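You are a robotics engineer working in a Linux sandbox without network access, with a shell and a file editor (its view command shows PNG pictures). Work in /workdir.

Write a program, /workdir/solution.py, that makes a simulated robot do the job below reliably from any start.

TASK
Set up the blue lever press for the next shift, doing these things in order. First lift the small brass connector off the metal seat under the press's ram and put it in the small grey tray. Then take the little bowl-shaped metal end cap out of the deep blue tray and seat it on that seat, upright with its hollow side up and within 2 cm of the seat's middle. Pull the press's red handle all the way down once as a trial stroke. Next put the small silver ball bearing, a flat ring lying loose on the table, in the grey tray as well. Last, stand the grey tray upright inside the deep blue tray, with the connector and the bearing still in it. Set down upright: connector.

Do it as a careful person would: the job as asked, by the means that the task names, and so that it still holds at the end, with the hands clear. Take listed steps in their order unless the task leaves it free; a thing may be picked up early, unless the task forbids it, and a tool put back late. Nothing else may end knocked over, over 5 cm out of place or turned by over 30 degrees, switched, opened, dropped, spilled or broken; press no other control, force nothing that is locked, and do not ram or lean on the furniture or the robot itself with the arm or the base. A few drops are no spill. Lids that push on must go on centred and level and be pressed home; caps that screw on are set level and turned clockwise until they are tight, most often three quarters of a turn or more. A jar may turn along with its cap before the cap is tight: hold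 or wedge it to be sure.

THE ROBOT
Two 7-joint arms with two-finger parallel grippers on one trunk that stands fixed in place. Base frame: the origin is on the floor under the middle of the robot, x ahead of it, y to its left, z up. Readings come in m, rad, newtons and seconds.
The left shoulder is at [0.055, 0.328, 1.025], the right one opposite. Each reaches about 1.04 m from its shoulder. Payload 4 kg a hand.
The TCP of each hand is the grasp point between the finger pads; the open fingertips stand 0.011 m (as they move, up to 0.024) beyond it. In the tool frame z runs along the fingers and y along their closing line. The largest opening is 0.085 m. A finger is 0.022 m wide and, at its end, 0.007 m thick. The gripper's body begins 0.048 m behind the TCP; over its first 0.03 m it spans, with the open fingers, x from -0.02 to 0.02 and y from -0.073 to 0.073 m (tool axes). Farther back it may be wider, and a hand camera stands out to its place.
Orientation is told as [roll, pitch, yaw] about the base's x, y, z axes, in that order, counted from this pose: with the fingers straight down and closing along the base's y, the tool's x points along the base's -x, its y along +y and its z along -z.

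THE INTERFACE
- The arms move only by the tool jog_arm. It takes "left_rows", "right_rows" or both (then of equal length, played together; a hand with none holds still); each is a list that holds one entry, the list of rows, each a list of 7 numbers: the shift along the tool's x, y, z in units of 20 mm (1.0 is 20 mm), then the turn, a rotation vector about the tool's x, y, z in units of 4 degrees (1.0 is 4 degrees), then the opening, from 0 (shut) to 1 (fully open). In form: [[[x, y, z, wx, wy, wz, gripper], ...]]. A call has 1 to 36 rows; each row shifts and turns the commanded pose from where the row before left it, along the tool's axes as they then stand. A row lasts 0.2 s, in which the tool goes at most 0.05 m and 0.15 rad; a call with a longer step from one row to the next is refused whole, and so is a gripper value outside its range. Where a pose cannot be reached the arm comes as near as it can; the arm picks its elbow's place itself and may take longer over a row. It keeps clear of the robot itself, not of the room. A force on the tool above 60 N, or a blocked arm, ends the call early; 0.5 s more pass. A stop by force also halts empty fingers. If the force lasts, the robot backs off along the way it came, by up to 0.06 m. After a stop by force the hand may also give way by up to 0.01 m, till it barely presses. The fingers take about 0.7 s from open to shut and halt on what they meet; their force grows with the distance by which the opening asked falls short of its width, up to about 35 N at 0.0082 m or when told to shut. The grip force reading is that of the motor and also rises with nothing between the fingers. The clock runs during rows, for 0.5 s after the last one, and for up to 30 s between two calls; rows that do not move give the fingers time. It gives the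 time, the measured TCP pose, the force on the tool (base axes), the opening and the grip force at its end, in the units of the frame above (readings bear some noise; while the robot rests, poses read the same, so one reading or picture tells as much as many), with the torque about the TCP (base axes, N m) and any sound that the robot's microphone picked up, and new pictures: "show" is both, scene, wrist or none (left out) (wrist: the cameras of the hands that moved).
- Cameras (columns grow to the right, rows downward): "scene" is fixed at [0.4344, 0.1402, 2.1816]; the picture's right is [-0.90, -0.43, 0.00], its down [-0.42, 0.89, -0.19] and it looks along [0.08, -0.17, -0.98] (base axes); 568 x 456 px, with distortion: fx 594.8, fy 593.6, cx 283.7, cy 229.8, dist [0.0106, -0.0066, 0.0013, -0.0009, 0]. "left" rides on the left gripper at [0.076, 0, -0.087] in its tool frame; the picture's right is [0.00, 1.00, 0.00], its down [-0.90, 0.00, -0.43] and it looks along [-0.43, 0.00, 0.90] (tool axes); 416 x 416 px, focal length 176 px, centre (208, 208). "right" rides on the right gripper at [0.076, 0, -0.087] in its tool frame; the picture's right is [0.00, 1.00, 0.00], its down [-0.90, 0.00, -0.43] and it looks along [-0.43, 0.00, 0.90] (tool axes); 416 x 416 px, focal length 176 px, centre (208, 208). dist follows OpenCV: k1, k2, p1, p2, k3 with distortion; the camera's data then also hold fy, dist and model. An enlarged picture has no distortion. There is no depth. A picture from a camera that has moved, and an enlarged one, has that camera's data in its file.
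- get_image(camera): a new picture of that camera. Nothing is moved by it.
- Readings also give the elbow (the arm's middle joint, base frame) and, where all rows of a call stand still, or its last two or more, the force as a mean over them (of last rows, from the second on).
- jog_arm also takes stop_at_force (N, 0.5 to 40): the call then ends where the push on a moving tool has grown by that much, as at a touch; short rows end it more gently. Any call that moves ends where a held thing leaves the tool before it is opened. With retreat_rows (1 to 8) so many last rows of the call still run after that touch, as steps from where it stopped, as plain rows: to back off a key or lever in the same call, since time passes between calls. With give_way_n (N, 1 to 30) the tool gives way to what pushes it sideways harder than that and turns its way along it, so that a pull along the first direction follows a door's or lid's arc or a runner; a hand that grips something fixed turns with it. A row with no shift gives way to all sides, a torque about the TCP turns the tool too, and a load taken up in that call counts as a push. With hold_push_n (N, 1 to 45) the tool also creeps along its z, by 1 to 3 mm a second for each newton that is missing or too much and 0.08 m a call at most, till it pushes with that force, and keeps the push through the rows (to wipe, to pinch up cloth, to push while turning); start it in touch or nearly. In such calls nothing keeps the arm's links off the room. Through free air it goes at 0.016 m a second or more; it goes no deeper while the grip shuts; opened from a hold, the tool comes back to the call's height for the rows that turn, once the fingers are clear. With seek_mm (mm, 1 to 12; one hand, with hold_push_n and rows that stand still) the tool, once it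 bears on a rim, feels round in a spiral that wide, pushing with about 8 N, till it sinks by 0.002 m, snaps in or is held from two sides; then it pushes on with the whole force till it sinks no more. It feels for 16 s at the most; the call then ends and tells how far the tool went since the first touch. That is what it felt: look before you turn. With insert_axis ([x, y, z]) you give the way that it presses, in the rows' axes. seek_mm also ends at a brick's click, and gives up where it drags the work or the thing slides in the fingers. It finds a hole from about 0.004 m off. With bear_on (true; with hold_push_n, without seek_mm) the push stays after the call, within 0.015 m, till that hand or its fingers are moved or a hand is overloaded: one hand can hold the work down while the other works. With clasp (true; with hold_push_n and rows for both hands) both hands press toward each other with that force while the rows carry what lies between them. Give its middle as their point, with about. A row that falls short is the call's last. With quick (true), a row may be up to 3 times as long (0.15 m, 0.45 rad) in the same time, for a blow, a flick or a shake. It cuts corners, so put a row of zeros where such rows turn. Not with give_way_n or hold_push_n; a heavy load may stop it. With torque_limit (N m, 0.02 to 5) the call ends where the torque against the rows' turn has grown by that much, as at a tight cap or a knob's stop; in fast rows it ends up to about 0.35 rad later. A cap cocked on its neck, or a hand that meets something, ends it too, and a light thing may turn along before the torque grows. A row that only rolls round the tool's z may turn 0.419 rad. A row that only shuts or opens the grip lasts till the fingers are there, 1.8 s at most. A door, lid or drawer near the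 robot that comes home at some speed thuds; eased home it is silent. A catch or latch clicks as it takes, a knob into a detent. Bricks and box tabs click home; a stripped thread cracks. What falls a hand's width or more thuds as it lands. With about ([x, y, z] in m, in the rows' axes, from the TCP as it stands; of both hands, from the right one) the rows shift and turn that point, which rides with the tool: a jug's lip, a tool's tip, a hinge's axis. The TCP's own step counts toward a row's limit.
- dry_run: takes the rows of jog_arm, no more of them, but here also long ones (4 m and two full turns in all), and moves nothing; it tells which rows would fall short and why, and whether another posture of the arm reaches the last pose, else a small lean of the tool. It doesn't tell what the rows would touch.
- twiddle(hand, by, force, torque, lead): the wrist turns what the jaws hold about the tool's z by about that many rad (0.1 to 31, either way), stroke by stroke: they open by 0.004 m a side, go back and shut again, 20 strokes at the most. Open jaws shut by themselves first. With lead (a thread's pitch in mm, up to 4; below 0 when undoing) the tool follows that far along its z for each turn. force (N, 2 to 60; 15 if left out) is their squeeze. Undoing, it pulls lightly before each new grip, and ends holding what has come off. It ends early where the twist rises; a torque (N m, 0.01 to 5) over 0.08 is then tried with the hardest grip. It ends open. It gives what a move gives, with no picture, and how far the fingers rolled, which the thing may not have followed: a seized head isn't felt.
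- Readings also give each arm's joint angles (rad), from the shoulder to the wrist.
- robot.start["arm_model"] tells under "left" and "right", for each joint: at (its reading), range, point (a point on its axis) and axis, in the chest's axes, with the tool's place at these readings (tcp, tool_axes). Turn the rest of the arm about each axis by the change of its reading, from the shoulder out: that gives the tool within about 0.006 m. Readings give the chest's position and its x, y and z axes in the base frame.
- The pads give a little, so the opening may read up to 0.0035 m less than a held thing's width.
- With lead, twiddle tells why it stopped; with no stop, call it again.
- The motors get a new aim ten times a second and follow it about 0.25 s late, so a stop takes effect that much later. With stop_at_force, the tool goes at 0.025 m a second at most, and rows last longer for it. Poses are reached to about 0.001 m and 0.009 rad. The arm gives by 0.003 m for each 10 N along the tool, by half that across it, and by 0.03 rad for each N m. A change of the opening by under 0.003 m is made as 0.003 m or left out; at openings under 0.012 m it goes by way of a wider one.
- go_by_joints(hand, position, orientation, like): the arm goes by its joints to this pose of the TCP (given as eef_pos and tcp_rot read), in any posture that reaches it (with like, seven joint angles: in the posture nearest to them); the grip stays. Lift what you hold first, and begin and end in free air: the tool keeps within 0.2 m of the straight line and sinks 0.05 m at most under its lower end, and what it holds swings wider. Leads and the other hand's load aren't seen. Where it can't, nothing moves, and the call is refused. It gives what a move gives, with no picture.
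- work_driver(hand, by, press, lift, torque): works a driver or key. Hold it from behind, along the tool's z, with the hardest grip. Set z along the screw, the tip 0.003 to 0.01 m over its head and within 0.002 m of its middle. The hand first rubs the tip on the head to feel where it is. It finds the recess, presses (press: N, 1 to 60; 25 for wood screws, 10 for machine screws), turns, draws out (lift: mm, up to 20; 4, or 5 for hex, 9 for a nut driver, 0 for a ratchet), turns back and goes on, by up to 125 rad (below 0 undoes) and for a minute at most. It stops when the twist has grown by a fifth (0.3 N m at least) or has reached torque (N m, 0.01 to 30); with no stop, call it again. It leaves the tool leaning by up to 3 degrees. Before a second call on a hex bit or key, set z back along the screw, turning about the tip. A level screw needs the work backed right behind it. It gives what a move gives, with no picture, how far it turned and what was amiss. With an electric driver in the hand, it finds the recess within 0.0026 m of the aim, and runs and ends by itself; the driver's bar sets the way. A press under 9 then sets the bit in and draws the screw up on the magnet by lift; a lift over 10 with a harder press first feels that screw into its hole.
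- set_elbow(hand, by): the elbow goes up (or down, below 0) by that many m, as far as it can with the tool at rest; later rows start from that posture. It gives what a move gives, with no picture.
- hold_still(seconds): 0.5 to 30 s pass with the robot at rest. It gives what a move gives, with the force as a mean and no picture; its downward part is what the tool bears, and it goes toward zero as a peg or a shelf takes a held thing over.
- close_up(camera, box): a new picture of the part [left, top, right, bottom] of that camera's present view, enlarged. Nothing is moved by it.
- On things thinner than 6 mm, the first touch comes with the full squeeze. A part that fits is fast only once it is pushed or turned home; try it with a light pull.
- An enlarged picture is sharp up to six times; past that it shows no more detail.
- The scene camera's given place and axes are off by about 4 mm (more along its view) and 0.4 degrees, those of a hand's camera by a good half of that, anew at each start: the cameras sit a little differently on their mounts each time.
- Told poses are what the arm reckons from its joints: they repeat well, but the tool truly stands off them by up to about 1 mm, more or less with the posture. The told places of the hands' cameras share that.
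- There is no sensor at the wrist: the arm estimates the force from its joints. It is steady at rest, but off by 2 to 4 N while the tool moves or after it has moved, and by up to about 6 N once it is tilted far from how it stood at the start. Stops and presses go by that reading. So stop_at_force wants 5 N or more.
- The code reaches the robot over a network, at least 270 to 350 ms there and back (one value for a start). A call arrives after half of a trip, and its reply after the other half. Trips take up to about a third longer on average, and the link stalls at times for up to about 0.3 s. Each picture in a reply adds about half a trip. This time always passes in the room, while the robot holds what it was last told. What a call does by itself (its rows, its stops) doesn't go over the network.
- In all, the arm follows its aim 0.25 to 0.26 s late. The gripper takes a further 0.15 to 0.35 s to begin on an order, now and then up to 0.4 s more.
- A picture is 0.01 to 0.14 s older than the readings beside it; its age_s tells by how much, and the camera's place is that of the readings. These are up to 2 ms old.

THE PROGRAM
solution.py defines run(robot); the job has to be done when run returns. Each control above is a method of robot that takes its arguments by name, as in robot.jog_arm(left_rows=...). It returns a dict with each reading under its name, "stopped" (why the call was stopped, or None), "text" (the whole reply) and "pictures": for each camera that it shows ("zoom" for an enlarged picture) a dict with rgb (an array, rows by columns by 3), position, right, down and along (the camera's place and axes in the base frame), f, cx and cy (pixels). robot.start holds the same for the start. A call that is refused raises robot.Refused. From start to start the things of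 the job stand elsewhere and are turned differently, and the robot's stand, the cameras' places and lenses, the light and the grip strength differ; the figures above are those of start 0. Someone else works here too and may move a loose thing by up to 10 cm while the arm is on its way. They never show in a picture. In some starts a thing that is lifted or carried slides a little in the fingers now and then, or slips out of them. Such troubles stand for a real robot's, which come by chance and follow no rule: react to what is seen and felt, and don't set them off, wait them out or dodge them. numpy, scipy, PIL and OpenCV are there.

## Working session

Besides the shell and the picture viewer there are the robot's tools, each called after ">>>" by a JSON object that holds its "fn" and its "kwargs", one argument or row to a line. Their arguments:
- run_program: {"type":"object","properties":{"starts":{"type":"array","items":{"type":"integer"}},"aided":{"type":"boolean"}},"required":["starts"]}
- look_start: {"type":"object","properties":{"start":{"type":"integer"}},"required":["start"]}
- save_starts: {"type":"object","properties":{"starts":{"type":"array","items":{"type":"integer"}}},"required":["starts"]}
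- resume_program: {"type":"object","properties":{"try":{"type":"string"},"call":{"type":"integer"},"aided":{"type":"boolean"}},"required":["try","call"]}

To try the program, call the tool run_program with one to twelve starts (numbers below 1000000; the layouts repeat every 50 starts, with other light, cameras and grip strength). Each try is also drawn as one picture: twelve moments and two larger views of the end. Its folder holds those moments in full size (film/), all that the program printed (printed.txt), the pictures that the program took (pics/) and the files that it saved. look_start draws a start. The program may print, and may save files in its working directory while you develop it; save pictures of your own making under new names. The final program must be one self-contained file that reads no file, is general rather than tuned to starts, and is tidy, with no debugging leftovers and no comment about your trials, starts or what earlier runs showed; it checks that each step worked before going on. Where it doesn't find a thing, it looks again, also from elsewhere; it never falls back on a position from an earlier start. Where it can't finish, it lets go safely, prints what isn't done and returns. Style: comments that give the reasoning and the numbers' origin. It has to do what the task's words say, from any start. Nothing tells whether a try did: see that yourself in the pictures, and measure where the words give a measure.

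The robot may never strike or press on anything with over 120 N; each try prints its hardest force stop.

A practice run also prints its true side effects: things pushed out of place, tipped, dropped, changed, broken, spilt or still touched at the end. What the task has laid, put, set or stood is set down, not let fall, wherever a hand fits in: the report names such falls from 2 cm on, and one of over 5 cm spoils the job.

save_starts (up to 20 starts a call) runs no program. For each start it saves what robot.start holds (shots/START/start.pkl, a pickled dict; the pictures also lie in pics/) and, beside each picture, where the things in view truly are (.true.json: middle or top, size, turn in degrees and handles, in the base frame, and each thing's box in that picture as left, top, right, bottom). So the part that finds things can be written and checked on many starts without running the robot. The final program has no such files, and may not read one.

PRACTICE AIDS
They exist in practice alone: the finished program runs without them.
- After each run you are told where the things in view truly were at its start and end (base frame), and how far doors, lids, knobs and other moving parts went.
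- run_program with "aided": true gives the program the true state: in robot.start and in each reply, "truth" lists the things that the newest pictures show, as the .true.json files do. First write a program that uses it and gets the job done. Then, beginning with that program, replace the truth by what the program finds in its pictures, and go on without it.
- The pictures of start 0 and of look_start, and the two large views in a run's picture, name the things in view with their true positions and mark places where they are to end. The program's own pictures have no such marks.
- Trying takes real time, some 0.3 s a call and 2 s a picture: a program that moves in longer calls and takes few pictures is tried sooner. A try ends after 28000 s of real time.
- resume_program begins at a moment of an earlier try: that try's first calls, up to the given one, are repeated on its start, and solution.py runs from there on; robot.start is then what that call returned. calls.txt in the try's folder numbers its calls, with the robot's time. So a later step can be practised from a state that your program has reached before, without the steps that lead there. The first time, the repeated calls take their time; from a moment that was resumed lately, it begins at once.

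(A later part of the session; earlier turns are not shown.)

```bash
cd /workdir/dev; cat p1_core.py
```

```text
import copy
import functools
import itertools
from collections import Counter, namedtuple

import cv2
import numpy as np
from scipy.spatial.transform import Rotation

# ---------------------------------------------------------------------------
# Sizes (m), measured on enlarged pictures of the equipment.  A place on the
# table is (x, y, yaw).  The press's own axes start at the seat's middle, with
# x running from the press's front to its back and y to the left.
# ---------------------------------------------------------------------------
TABLE_Z = 0.750
TABLE_SPAN = np.array([[-0.55, -0.35], [0.22, 0.42]])   # in the press's axes
PLATE_Z, PLATE_HALF = 0.790, (0.090, 0.150)             # the press's base plate
SEAT_Z, SEAT_HALF, POCKET_HALF, SEAT_RIM = 0.810, 0.034, 0.026, 0.005
RAM_Z, RAM_RADIUS, RAM_FEED = 0.899, 0.011, 0.060       # feed: a radian of the lever
BEAM_LOW, BEAM_HIGH = np.array([-0.035, -0.150, 1.080]), np.array([0.065, 0.150, 1.130])
PIVOT = np.array([0.050, -0.040, 1.160])                # the lever's, axis along y
LEVER_REST = np.radians(25.6)                           # from upright
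LEVER_SWEEP = np.radians(76.4)                          # till the ram bottoms in the cap
HANDLE_FROM, HANDLE_TO, HANDLE_RADIUS = 0.232, 0.322, 0.015    # along the lever

TRAY_HALF = {"blue": np.array([0.130, 0.095]), "grey": np.array([0.085, 0.065])}
TRAY_HEIGHT = {"blue": 0.110, "grey": 0.045}
TRAY_RIM, TRAY_FLOOR = 0.017, 0.007

# Round parts, as (radius, from height, to height) of each cylinder.
PART_SHAPE = {
    "connector": [(0.0115, 0.0, 0.010), (0.0055, 0.010, 0.036)],
    "cap": [(0.0235, 0.0, 0.007), (0.019, 0.007, 0.016)],
    "bearing": [(0.011, 0.0, 0.007)],
}

UP = np.array([0.0, 0.0, 1.0])
TOOL_DOWN = np.diag([-1.0, 1.0, -1.0])   # the tool's axes at zero roll, pitch and yaw
MAX_OPENING = 0.085


class Setback(Exception):
    """A step did not go as planned; the caller looks again and tries anew."""


# ---------------------------------------------------------------------------
# Poses are 4 x 4 matrices, singly or stacked.
# ---------------------------------------------------------------------------
def unit(v):
    v = np.asarray(v, float)
    return v / np.linalg.norm(v, axis=-1, keepdims=True)


def wrap(angle, period=2 * np.pi):
    return (angle + period / 2) % period - period / 2


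def turn(rotvec):
    rotvec = np.asarray(rotvec, float)
    return Rotation.from_rotvec(rotvec.reshape(-1, 3)).as_matrix().reshape(rotvec.shape + (3,))


def rotvec_of(R):
    return Rotation.from_matrix(R.reshape(-1, 3, 3)).as_rotvec().reshape(R.shape[:-1])


def pose(R=np.eye(3), p=np.zeros(3)):
    R, p = np.asarray(R, float), np.asarray(p, float)
    T = np.zeros(np.broadcast_shapes(R.shape[:-2], p.shape[:-1]) + (4, 4))
    T[..., :3, :3], T[..., :3, 3], T[..., 3, 3] = R, p, 1.0
    return T


def standing(place, z=0.0):
    """The pose of an upright thing at (x, y, yaw) with its foot at height z."""
    place = np.asarray(place, float)
    return pose(turn(place[..., 2:3] * UP), place * [1, 1, 0] + z * UP)


def place_of(T):
    return np.array([T[0, 3], T[1, 3], np.arctan2(T[1, 0], T[0, 0])])


def apply(T, points):
    return np.asarray(points, float) @ np.swapaxes(T[..., :3, :3], -1, -2) + (
        T[..., None, :3, 3] if np.ndim(points) > 1 else T[..., :3, 3])


def shifted(T, by):
    return pose(T[..., :3, :3], T[..., :3, 3] + by)


def leaning(heading, lean, camera_up):
    """Tool axes with a level closing line and fingers that point down and toward a heading."""
    R = turn(heading * UP) @ turn([0.0, -lean, 0.0]) @ TOOL_DOWN
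    return R @ np.diag([-1.0, -1.0, 1.0]) if camera_up else R


def between(A, B, step=0.02, angle=0.1):
    """Even poses on the straight way from A (left out) to B."""
    spin = rotvec_of(B[:3, :3] @ A[:3, :3].T)
    shift = B[:3, 3] - A[:3, 3]
    n = int(np.ceil(max(np.linalg.norm(shift) / step, np.linalg.norm(spin) / angle, 1e-6)))
    s = np.arange(1, n + 1)[:, None] / n
    return pose(turn(s * spin) @ A[:3, :3], A[:3, 3] + s * shift)


def through(corners, step=0.02, angle=0.1):
    legs = [between(A, B, step, angle) for A, B in zip(corners[:-1], corners[1:])]
    return np.concatenate([corners[0][None]] + legs)


def polyline(corners, spacing):
    corners = np.asarray(corners, float)
    legs = [np.linspace(a, b, int(np.linalg.norm(b - a) / spacing) + 1, endpoint=False)
            for a, b in zip(corners[:-1], corners[1:])]
    return np.concatenate(legs + [corners[-1:]])


def rectangle(half, z):
    return np.array([[sx * half[0], sy * half[1], z]
                     for sx, sy in ((1, 1), (-1, 1), (-1, -1), (1, -1), (1, 1))])


def circle(radius, z, n):
    a = (np.arange(n) + 0.5) * 2 * np.pi / n
    return np.stack([radius * np.cos(a), radius * np.sin(a), np.full(n, z)], -1)


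def box_corners(low, high):
    return np.array(list(itertools.product(*zip(low, high))))


def box_edges(low, high, spacing):
    corners = box_corners(low, high)
    return np.concatenate([polyline([a, b], spacing) for a, b in itertools.combinations(corners, 2)
                           if np.count_nonzero(a != b) == 1])


def grid(*axes):
    return np.stack(np.meshgrid(*axes, indexing="ij"), -1).reshape(-1, len(axes))


# ---------------------------------------------------------------------------
# The arm's kinematics.  Predicting the joints lets a grip be chosen so that
# the whole carry stays clear of joint limits and of the furniture.
# ---------------------------------------------------------------------------
class Arm:
    def __init__(self, model, chest):
        self.at = np.array(model["at"])
        self.limits = np.array(model["range"])
        self.points = apply(chest, model["point"])
        self.axes = unit(model["axis"]) @ chest[:3, :3].T
        self.tool = chest @ pose(Rotation.from_matrix(np.array(model["tool_axes"]).T).as_matrix(),
                                 model["tcp"])
        cross = np.cross(np.eye(3), self.axes[:, None])
        self.cross, self.cross2 = cross, cross @ cross
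        # With all joints at zero the arm stands straight up, and its axes alternate z, y, z ...
        straight, points, axes = (a[0] for a in self.forward(np.zeros((1, 7))))
        self.straight = straight[:3, :3]
        self.signs = np.sign(axes[:, 1] + axes[:, 2])
        self.shoulder = points[1]
        self.upper, self.fore = points[3, 2] - points[1, 2], points[5, 2] - points[3, 2]
        self.hand = straight[2, 3] - points[5, 2]

    def forward(self, q):
        """Tool poses, and each joint's point and axis, for rows of joint angles."""
        R, t = np.eye(3)[None], np.zeros((1, 3))
        points, axes = np.empty((2, len(q), 7, 3))
        for i in range(7):
            points[:, i], axes[:, i] = R @ self.points[i] + t, R @ self.axes[i]
            a = (q[:, i] - self.at[i])[:, None, None]
            R = R @ (np.eye(3) + np.sin(a) * self.cross[i] + (1 - np.cos(a)) * self.cross2[i])
            t = points[:, i] - R @ self.points[i]
        return pose(R, t) @ self.tool, points, axes

    def solve(self, q, T, rounds=3):
        """Least joint motion to the pose T, which is also how jog_arm moves the elbow."""
        for _ in range(rounds):
            now, points, axes = self.forward(q)
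            spin = 0.5 * np.cross(now[:, :3, :3], T[..., :3, :3], axis=-2).sum(-1)
            miss = np.concatenate([T[..., :3, 3] - now[:, :3, 3], spin], -1)
            J = np.concatenate([np.cross(axes, now[:, None, :3, 3] - points), axes], -1)
            pull = np.linalg.solve(np.swapaxes(J, 1, 2) @ J + 1e-5 * np.eye(6), miss[..., None])
            q = q + np.clip((J @ pull)[..., 0], -0.4, 0.4)
        return q, np.linalg.norm(miss, axis=-1)

    def stretch(self, T):
        """How far the wrist is from the shoulder, as a share of the straight arm."""
        wrist = T[..., :3, 3] - self.hand * T[..., :3, 2]
        return np.linalg.norm(wrist - self.shoulder, axis=-1) / (self.upper + self.fore)

    def postures(self, T):
        """Joint angles that reach T: elbow up or to a side, shoulder and wrist either way."""
        line = T[:3, 3] - self.hand * T[:3, 2] - self.shoulder
        span = np.linalg.norm(line)
        bend = (span ** 2 - self.upper ** 2 - self.fore ** 2) / (2 * self.upper * self.fore)
        if abs(bend) >= 1:
            return np.zeros((0, 7))
        bend, along = np.arccos(bend), line / span
        rise = np.arcsin(self.fore * np.sin(bend) / span)
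        out = turn(np.radians(np.arange(-75, 76, 15))[:, None] * along) @ unit(UP - along[2] * along)
        z = np.cos(rise) * along + np.sin(rise) * out
        x = np.sin(rise) * along - np.cos(rise) * out
        upper = np.stack([x, np.cross(z, x), z], -1)
        wrist = np.swapaxes(upper @ turn([0, bend, 0]), 1, 2) @ T[:3, :3] @ self.straight.T

        def both_ways(R):
            a = np.stack([np.arctan2(R[:, 1, 2], R[:, 0, 2]), np.arccos(np.clip(R[:, 2, 2], -1, 1)),
                          np.arctan2(R[:, 2, 1], -R[:, 2, 0])], -1)
            return a, wrap(a * [1, -1, 1] + [np.pi, 0, np.pi])

        q = np.concatenate([np.column_stack([a, np.full(len(a), bend), b])
                            for a in both_ways(upper) for b in both_ways(wrist)])
        q, miss = self.solve(q * self.signs, T, 5)
        return q[(miss < 1e-3) & (self.slack(q) > 0)]

    def slack(self, q):
        return np.minimum(q - self.limits[:, 0], self.limits[:, 1] - q).min(-1)

    def track(self, q, path):
        """Joint angles (posture, step, joint) along a path, and which postures keep up with it."""
        steps, good = [], np.ones(len(q), bool)
        for T in path:
            q, miss = self.solve(q, T)
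            steps.append(q)
            good &= miss < 2e-3
        return np.stack(steps, 1), good

    def balls(self, q):
        """Centres of balls of LINK_RADIUS that cover the upper arm and the forearm."""
        points = self.forward(q)[1]
        s = np.linspace(0, 1, 6)[:, None]
        return np.concatenate([points[:, None, 1] * (1 - s) + points[:, None, 3] * s,
                               points[:, None, 3] * (1 - s[1:]) + points[:, None, 5] * s[1:]], 1)


LINK_RADIUS = 0.055


# ---------------------------------------------------------------------------
# The hand's shape in tool axes, measured on pictures from the other hand.
# ---------------------------------------------------------------------------
PAD_HALF, PAD_THICK, PAD_LONG = 0.011, 0.0065, 0.0375


def tip_reach(width):
    """How far the fingertips stand beyond the TCP; they swing forward as they shut."""
    return float(np.interp(width, [0.0, 0.020, 0.035, 0.050, 0.070, 0.085],
                           [0.0242, 0.0243, 0.0233, 0.0213, 0.0165, 0.011]))


def finger_outlines(width):
    """(y, z) corners and half width in x of one finger's pad, back, outer and inner link."""
    y, z = width / 2, tip_reach(width)
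    knuckle = (0.063 + 0.12 * width, -0.068 - 0.29 * width)
    return [
        ([(y, z - PAD_LONG), (y, z), (y + PAD_THICK, z), (y + PAD_THICK, z - 0.007)], PAD_HALF),
        ([(y + PAD_THICK, z - 0.007), (y + 0.013, z - 0.010), (y + 0.013, z - 0.040)], PAD_HALF),
        ([(y, z - 0.040), (y + 0.013, z - 0.040), (y + 0.032, z - 0.046), knuckle, (0.042, -0.095)], 0.014),
        ([(y + 0.003, z - 0.045), (0.008, -0.078), (0.022, -0.085), (y + 0.016, z - 0.050)], 0.020),
    ]


def finger_points(outline, half, spacing):
    line = polyline(outline, spacing)
    return [np.column_stack([np.full(len(line), x), side * line[:, 0], line[:, 1]])
            for side in (-1, 1) for x in (-half, half)]


CAMERA_AT, CAMERA_ALONG = np.array([0.076, 0.0, -0.087]), np.array([-0.43, 0.0, 0.90])
PALM = ([-0.018, -0.030, -0.100], [0.018, 0.030, -0.048])
HAND_BODY = np.concatenate([
    box_edges(*PALM, 0.012),
    box_edges([-0.055, -0.016, -0.122], [-0.030, 0.016, -0.085], 0.006),    # box opposite the camera
    apply(pose(turn([0, np.radians(-25.5), 0]), [0.083, 0, -0.099]),        # camera
          box_edges([-0.012, -0.016, -0.013], [0.012, 0.016, 0.013], 0.006)),
    polyline([[0.037, 0, -0.123], [0.072, 0, -0.107]], 0.006),              # its bracket
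    box_edges([0.035, -0.045, -0.168], [0.081, 0.045, -0.143], 0.010),      # housing on the wrist
    circle(0.039, -0.102, 28),
])
WRIST_BALLS = np.array([[0, 0, z, 0.040] for z in np.arange(-0.135, -0.27, -0.015)] + [[0, 0, -0.31, 0.060]])


@functools.lru_cache(maxsize=32)
def hand_cloud(width):
    """Points on the fingers, which may come near a floor, and balls on all the rest."""
    parts = [np.concatenate(finger_points(*o, 0.006)) for o in finger_outlines(width)]
    rest = np.concatenate(parts[2:] + [HAND_BODY])
    return np.concatenate(parts[:2]), np.concatenate([np.column_stack([rest, np.zeros(len(rest))]), WRIST_BALLS])


def thing_cloud(name):
    if name in TRAY_HALF:
        return np.concatenate([polyline(rectangle(TRAY_HALF[name], z), 0.01) for z in (0, TRAY_HEIGHT[name])])
    return np.concatenate([circle(r, z, 12) for r, *heights in PART_SHAPE[name] for z in heights])


# How a part may come to rest after a fall, against the spot under its middle: the
# connector on its hexagon's edge and its barb, the cap hollow side down.
FALLEN = {"connector": pose(turn([0, np.radians(103), 0]), [-0.0175, 0, 0.0125]),
          "cap": pose(turn([0, np.pi, 0]), [0, 0, 0.016])}


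def upright(T):
    return T[2, 2] > 0.9


def height_of(name):
    return thing_cloud(name)[:, 2].max()


def middle_of(name, T):
    return apply(T, height_of(name) / 2 * UP)


def radius_of(name):
    return np.linalg.norm(thing_cloud(name) - height_of(name) / 2 * UP, axis=1).max()


# ---------------------------------------------------------------------------
# Where everything stands, and how near a hand or an arm comes to it.
# ---------------------------------------------------------------------------
def box_distance(points, low, high):
    d = np.maximum(np.float32(low) - points, points - np.float32(high))
    x, y, z = d[..., 0], d[..., 1], d[..., 2]
    outside = np.sqrt(np.maximum(x, 0) ** 2 + np.maximum(y, 0) ** 2 + np.maximum(z, 0) ** 2)
    return outside + np.minimum(np.maximum(np.maximum(x, y), z), 0)


def rod_distance(points, a, b, radius):
    d, line = points - np.float32(a), np.float32(np.subtract(b, a))
    d = d - np.clip(d @ line / (line @ line), 0, 1)[..., None] * line
    return np.sqrt(np.einsum("...i,...i", d, d)) - radius


def lever_point(angle, reach):
    return PIVOT + reach * np.array([-np.sin(angle), 0.0, np.cos(angle)])


class Bench:
    """The press's pose and each loose thing's (origin at the middle of its foot)."""

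    def __init__(self, press):
        self.press, self.things = press, {}
        self.lever = LEVER_REST   # None for the hand that works it
        self.guest = None         # balls (x, y, z, radius) on the other arm while that stays at the bench
        self.spurned = []         # tool poses at which a grip has failed

    def but(self, **changes):
        other = copy.copy(self)
        vars(other).update(changes)
        return other

    def without(self, *names):
        return self.but(things={n: T for n, T in self.things.items() if n not in names})

    def having(self, name, T):
        return self.but(things={**self.things, name: T})

    def on_table(self, points, margin=0.0):
        local = apply(np.linalg.inv(self.press), points)[..., :2]
        return np.all((local > TABLE_SPAN[0] + margin) & (local < TABLE_SPAN[1] - margin), -1)

    def level(self, spots):
        """The height of what a small thing would rest on at each of these spots."""
        def within(T, half):
            return np.all(np.abs((spots - T[:2, 3]) @ T[:2, :2]) < half, -1)

        z = np.where(within(self.press, PLATE_HALF), PLATE_Z, TABLE_Z)
        z[within(self.press, SEAT_HALF)] = SEAT_Z
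        for name, half in TRAY_HALF.items():
            if name in self.things:
                z[within(self.things[name], half)] = self.things[name][2, 3] + TRAY_FLOOR
        return z

    def distance(self, points, floor=0.0):
        """From each point to the nearest solid.

        What is no higher than floor is stood on, and has to be approached: the table is
        then left out, and the plate and the seat count as 5 mm lower than they are.
        """
        def local(T):
            return (points - np.float32(T[:3, 3])) @ np.float32(T[:3, :3])

        def block(half, z, rim):
            lowered = np.where(floor > z - 0.002, rim + 0.005, 0.0)[..., None] * UP
            return box_distance(p + np.float32(lowered), (-half[0], -half[1], 0), (*half, z + rim))

        points = np.float32(points)
        p = local(self.press)
        mirrored = np.stack([p[..., 0], np.abs(p[..., 1]), p[..., 2]], -1)
        ram_z = RAM_Z - RAM_FEED * ((self.lever or LEVER_REST) - LEVER_REST)
        found = [
            np.where(floor > TABLE_Z - 0.002, np.float32(np.inf), p[..., 2] - TABLE_Z - TRAY_FLOOR),
            block(PLATE_HALF, PLATE_Z, 0.0),
            block((SEAT_HALF, SEAT_HALF), SEAT_Z, SEAT_RIM),
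            box_distance(p, BEAM_LOW, BEAM_HIGH + 0.012 * UP),                 # with its nuts
            box_distance(p, (-0.012, -0.057, 1.1), (0.075, 0.027, 1.215)),     # head and ram's top
            rod_distance(mirrored, (0.015, 0.12, PLATE_Z), (0.015, 0.12, 1.1), 0.013),
            rod_distance(p, (0, 0, ram_z + RAM_RADIUS / 2), (0, 0, 1.1), RAM_RADIUS),
            TABLE_SPAN[1, 0] - p[..., 0],                                      # conveyor and its posts
        ]
        if self.lever:
            found.append(rod_distance(p, PIVOT, lever_point(self.lever, HANDLE_TO), HANDLE_RADIUS))
        if self.guest is not None:
            found += [np.linalg.norm(points - ball[:3], axis=-1) - ball[3] for ball in np.float32(self.guest)]
        for name, T in self.things.items():
            p = local(T)
            if name in TRAY_HALF:
                half = TRAY_HALF[name]
                inside = np.minimum(half[0] - np.abs(p[..., 0]), half[1] - np.abs(p[..., 1])) - TRAY_RIM
                outer = box_distance(p, (*-half, -1), (*half, TRAY_HEIGHT[name]))
                found.append(np.where(inside > 0, np.hypot(inside, np.maximum(outer, 0)), outer))
            else:
                r, top = PART_SHAPE[name][0][0], PART_SHAPE[name][-1][2]
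                found.append(box_distance(p, (-r, -r, 0), (r, r, top)))
        return np.min(found, 0)

    def gap(self, clouds):
        """For each cloud of points: how near it comes to anything but the floor under it."""
        return self.distance(clouds, clouds[..., 2].min(-1, keepdims=True)).min(-1)

    def sight(self, eyes, points):
        """How narrowly the line of sight from each eye to its point misses everything."""
        s = np.linspace(0.2, 1.0, 12)[:, None]
        return self.gap(eyes[:, None] * s + (points[..., None, :] + 0.01 * UP) * (1 - s))

    def room(self, poses, width, load=None):
        """The least gap at each tool pose; load holds points of a carried thing in tool axes."""
        fingers, rest = hand_cloud(width)
        if load is not None:
            fingers = np.concatenate([fingers, load])
        gaps = []
        for part in np.array_split(poses, len(poses) // 64 + 1):
            gaps.append(np.minimum(self.gap(apply(part, fingers)),
                                   (self.distance(apply(part, rest[:, :3])) - rest[:, 3]).min(-1)))
        return np.concatenate(gaps)
```

```bash
cd /workdir/dev; cat p2_rig.py
```

```text
# ---------------------------------------------------------------------------
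# Moving the robot.
# ---------------------------------------------------------------------------
HANDS = ("left", "right")
TWIN = {"left": "right", "right": "left"}
JOINT_SLACK = 0.10    # rad kept from every limit, so that the arm follows the predicted path
SWING_ROOM = 0.035    # gap kept during free swings, whose path is known least well


class Rig:
    def __init__(self, robot):
        self.robot, self.state = robot, robot.start
        chest = pose(np.array(self.state["chest axes"]).T, self.state["chest position"])
        self.arms = {h: Arm(self.state["arm_model"][h], chest) for h in HANDS}
        self.asked = {h: MAX_OPENING for h in HANDS}
        self.aim = {h: self.tool(h) for h in HANDS}   # the commanded poses, from which rows count
        # Parked, an arm is swung aside at its first joint, off the table and out of the scene camera's way.
        self.parked = {h: np.maximum(self.joints(h) - 1.2 * np.eye(7)[0], self.arms[h].limits[:, 0] + 0.05)
                       for h in HANDS}
        self.random = np.random.default_rng(0)

    def tool(self, hand):
        R = Rotation.from_euler("xyz", self.state[hand + "_tcp_rot"]).as_matrix() @ TOOL_DOWN
        return pose(R, self.state[hand + "_eef_pos"])

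    def joints(self, hand):
        return np.array(self.state[hand + "_joint angles"])

    def opening(self, hand):
        return self.state[hand + "_opening"]

    def force(self, hand):
        return np.array(self.state[hand + "_contact_force"])

    def play(self, hand, poses, **options):
        """Runs through the poses, one a row.  Returns why it was stopped, or None."""
        for first in range(0, len(poses), 36):
            rows = []
            for T in poses[first:first + 36]:
                step = np.linalg.inv(self.aim[hand]) @ T
                rows.append([*map(float, step[:3, 3] / 0.02), *map(float, np.degrees(rotvec_of(step[:3, :3])) / 4),
                             self.asked[hand] / MAX_OPENING])
                self.aim[hand] = T
            self.state = self.robot.jog_arm(**{hand + "_rows": [rows]}, **options)
            why = self.state["stopped"] or ("out of reach" if "out of reach" in self.state["text"] else None)
            if why:
                self.aim[hand] = self.tool(hand)
                return why
        return None

    def feel(self, hand, goal, force, step):
        """Creeps toward goal.  Returns whether something was touched on the way."""
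        why = self.play(hand, between(self.aim[hand], goal, step), stop_at_force=force)
        if why and "as much as was asked" not in why:
            raise Setback(f"the {hand} hand was stopped: {why}")
        return bool(why)

    def blocked(self, hand, goal, force, step):
        """Whether the way to goal is barred.  A false touch, from the wandering reading, does not come twice."""
        return all(self.feel(hand, goal, force, step) and np.linalg.norm(self.tool(hand)[:3, 3] - goal[:3, 3]) > 0.002
                   for _ in range(2))

    def move(self, hand, *corners, step=0.02):
        """Goes through free air by these poses."""
        for _ in range(2):
            why = self.play(hand, through([self.aim[hand], *corners], step, 4 * step)[1:])
            if why:
                raise Setback(f"the {hand} hand was stopped: {why}")
            # Poses are reached to about 1 mm.  More than that means the aim on record has drifted.
            if np.linalg.norm(self.tool(hand)[:3, 3] - corners[-1][:3, 3]) < 0.0025:
                return
            self.aim[hand], corners = self.tool(hand), corners[-1:]

    def grip(self, hand, width):
        self.asked[hand] = float(np.clip(width, 0.0, MAX_OPENING))
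        self.play(hand, [self.aim[hand]])
        return self.opening(hand)

    def body(self, hand, q):
        """Centres of balls that cover an arm with its hand, and their radii."""
        arm = self.arms[hand]
        ends = np.array([[0, 0, -0.03, 0.08], [0.03, 0, -0.12, 0.08], [0, 0, -0.21, 0.05]])
        balls = arm.balls(q)
        return (np.concatenate([balls, apply(arm.forward(q)[0], ends[:, :3])], 1),
                np.concatenate([np.full(balls.shape[1], LINK_RADIUS), ends[:, 3]]))

    def as_guest(self, hand, q):
        """An arm at these joint angles, as an obstacle for the other one."""
        centres, radii = self.body(hand, q[None])
        return np.column_stack([centres[0], radii])

    def arm_room(self, hand, q, bench):
        """For rows of joint angles: the gap to the bench and to the rest of the robot, the other arm parked."""
        centres, radii = self.body(hand, q)
        links = centres[:, 2:-3]
        gaps = [bench.distance(links).min(-1) - LINK_RADIUS,
                1.80 - centres[..., 2].max(-1),                                    # lamps, scene camera
                (rod_distance(centres, (-0.05, 0, 0), (-0.05, 0, 2.5), 0.035) - radii).min(-1)]   # mast
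        for arm in self.arms.values():                                            # the arms' own posts
            gaps.append((rod_distance(centres[:, -5:], arm.shoulder - UP, arm.shoulder, 0.055) - radii[-5:]).min(-1))
        theirs, their_radii = self.body(TWIN[hand], self.parked[TWIN[hand]][None])
        apart = np.linalg.norm(centres[:, :, None] - theirs[0], axis=-1) - radii[:, None] - their_radii
        return np.min(gaps + [apart.min((1, 2))], 0)

    def swing_room(self, hand, q, bench):
        tool_room = bench.room(self.arms[hand].forward(q)[0], self.asked[hand])
        return np.minimum(tool_room, self.arm_room(hand, q, bench))

    def route(self, hand, goal, bench):
        """Joint angles to pass through on a clear way to goal, the shortest that is found."""
        arm, start = self.arms[hand], self.joints(hand)
        ends = self.swing_room(hand, np.array([start, goal]), bench)

        def clear(a, b):
            q = np.linspace(a, b, int(np.abs(b - a).max() / 0.05) + 2)
            # Near the two ends the gap may be as small as it is there, but has to open up.
            need = np.minimum(SWING_ROOM, np.minimum(ends[0] + 0.05 * np.abs(q - start).max(1),
                                                     ends[1] + 0.05 * np.abs(q - goal).max(1)) - 0.004)
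            return all(np.all(self.swing_room(hand, q[k], bench) >= need[k])
                       for k in (slice(None, None, 6), slice(None)))

        def raised(q, by):
            q = q[None]
            for T in between(arm.forward(q)[0][0], shifted(arm.forward(q)[0][0], by)):
                nearer, miss = arm.solve(q, T)
                if miss[0] > 2e-3 or arm.slack(nearer)[0] < 0.03:
                    break
                q = nearer
            return q[0]

        def drawn_in(q):
            return raised(q, 0.15 * UP + 0.10 * unit((arm.shoulder - arm.forward(q[None])[0][0, :3, 3]) * [1, 1, 0]))

        if clear(start, goal):
            return [goal]
        firsts = [[]] + [[q] for q in [drawn_in(start)] if clear(start, q)]
        lasts = [[]] + [[q] for q in [drawn_in(goal)] if clear(q, goal)]
        middles = (start + goal) / 2 + self.random.normal(size=(400, 7)) * np.linspace(0.2, 1.3, 400)[:, None]
        middles = middles[arm.slack(middles) > JOINT_SLACK]
        middles = middles[self.swing_room(hand, middles, bench) > 2 * SWING_ROOM]
        for middle in [[]] + [[q] for q in middles]:
            for first, last in itertools.product(firsts, lasts):
                inner = [(first or [start])[0], *middle, (last or [goal])[0]]
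                if all(clear(a, b) for a, b in zip(inner[:-1], inner[1:])):
                    return first + middle + last + [goal]
        raise Setback(f"no clear way for the {hand} arm")

    def swing(self, hand, corners):
        """Goes by these joint angles, in legs short enough for go_by_joints to take them as they are."""
        for corner in corners:
            way = np.linspace(self.joints(hand), corner, 61)[1:]
            # Near a straight wrist a longer leg may end in another posture than the one asked for.
            stride = np.where(np.abs(way[:, 5]) < 0.4, 0.2, 1.0)
            effort = np.cumsum(np.abs(way[1] - way[0]).max() / stride)
            for share in np.linspace(0, 1, int(effort[-1]) + 2)[1:]:
                self.swing_leg(hand, way[np.searchsorted(effort, share * effort[-1])])

    def swing_leg(self, hand, q):
        T = self.arms[hand].forward(q[None])[0][0]
        angles = Rotation.from_matrix(T[:3, :3] @ TOOL_DOWN).as_euler("xyz")
        try:
            self.state = self.robot.go_by_joints(hand=hand, position=T[:3, 3].tolist(),
                                                 orientation=angles.tolist(), like=q.tolist())
        except self.robot.Refused as why:
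            if np.abs(q - self.joints(hand)).max() < 0.15:
                raise Setback(f"the {hand} arm refused a swing: {why}")
            self.swing_leg(hand, (self.joints(hand) + q) / 2)
            return self.swing_leg(hand, q)
        self.aim[hand] = T
        if self.state["stopped"] or np.abs(self.joints(hand) - q).max() > 0.5:
            self.aim[hand] = self.tool(hand)
            raise Setback(f"the {hand} arm did not swing as planned: {self.state['stopped']}")

    def park(self, hand, bench):
        if np.abs(self.joints(hand) - self.parked[hand]).max() > 0.3:
            twin = self.as_guest(TWIN[hand], self.joints(TWIN[hand]))
            self.swing(hand, self.route(hand, self.parked[hand], bench.but(guest=twin)))

    def go(self, hand, goal, bench):
        """The other arm makes way first, unless it is meant to stay."""
        if bench.guest is None:
            self.park(TWIN[hand], bench)
        self.swing(hand, self.route(hand, goal, bench))
```

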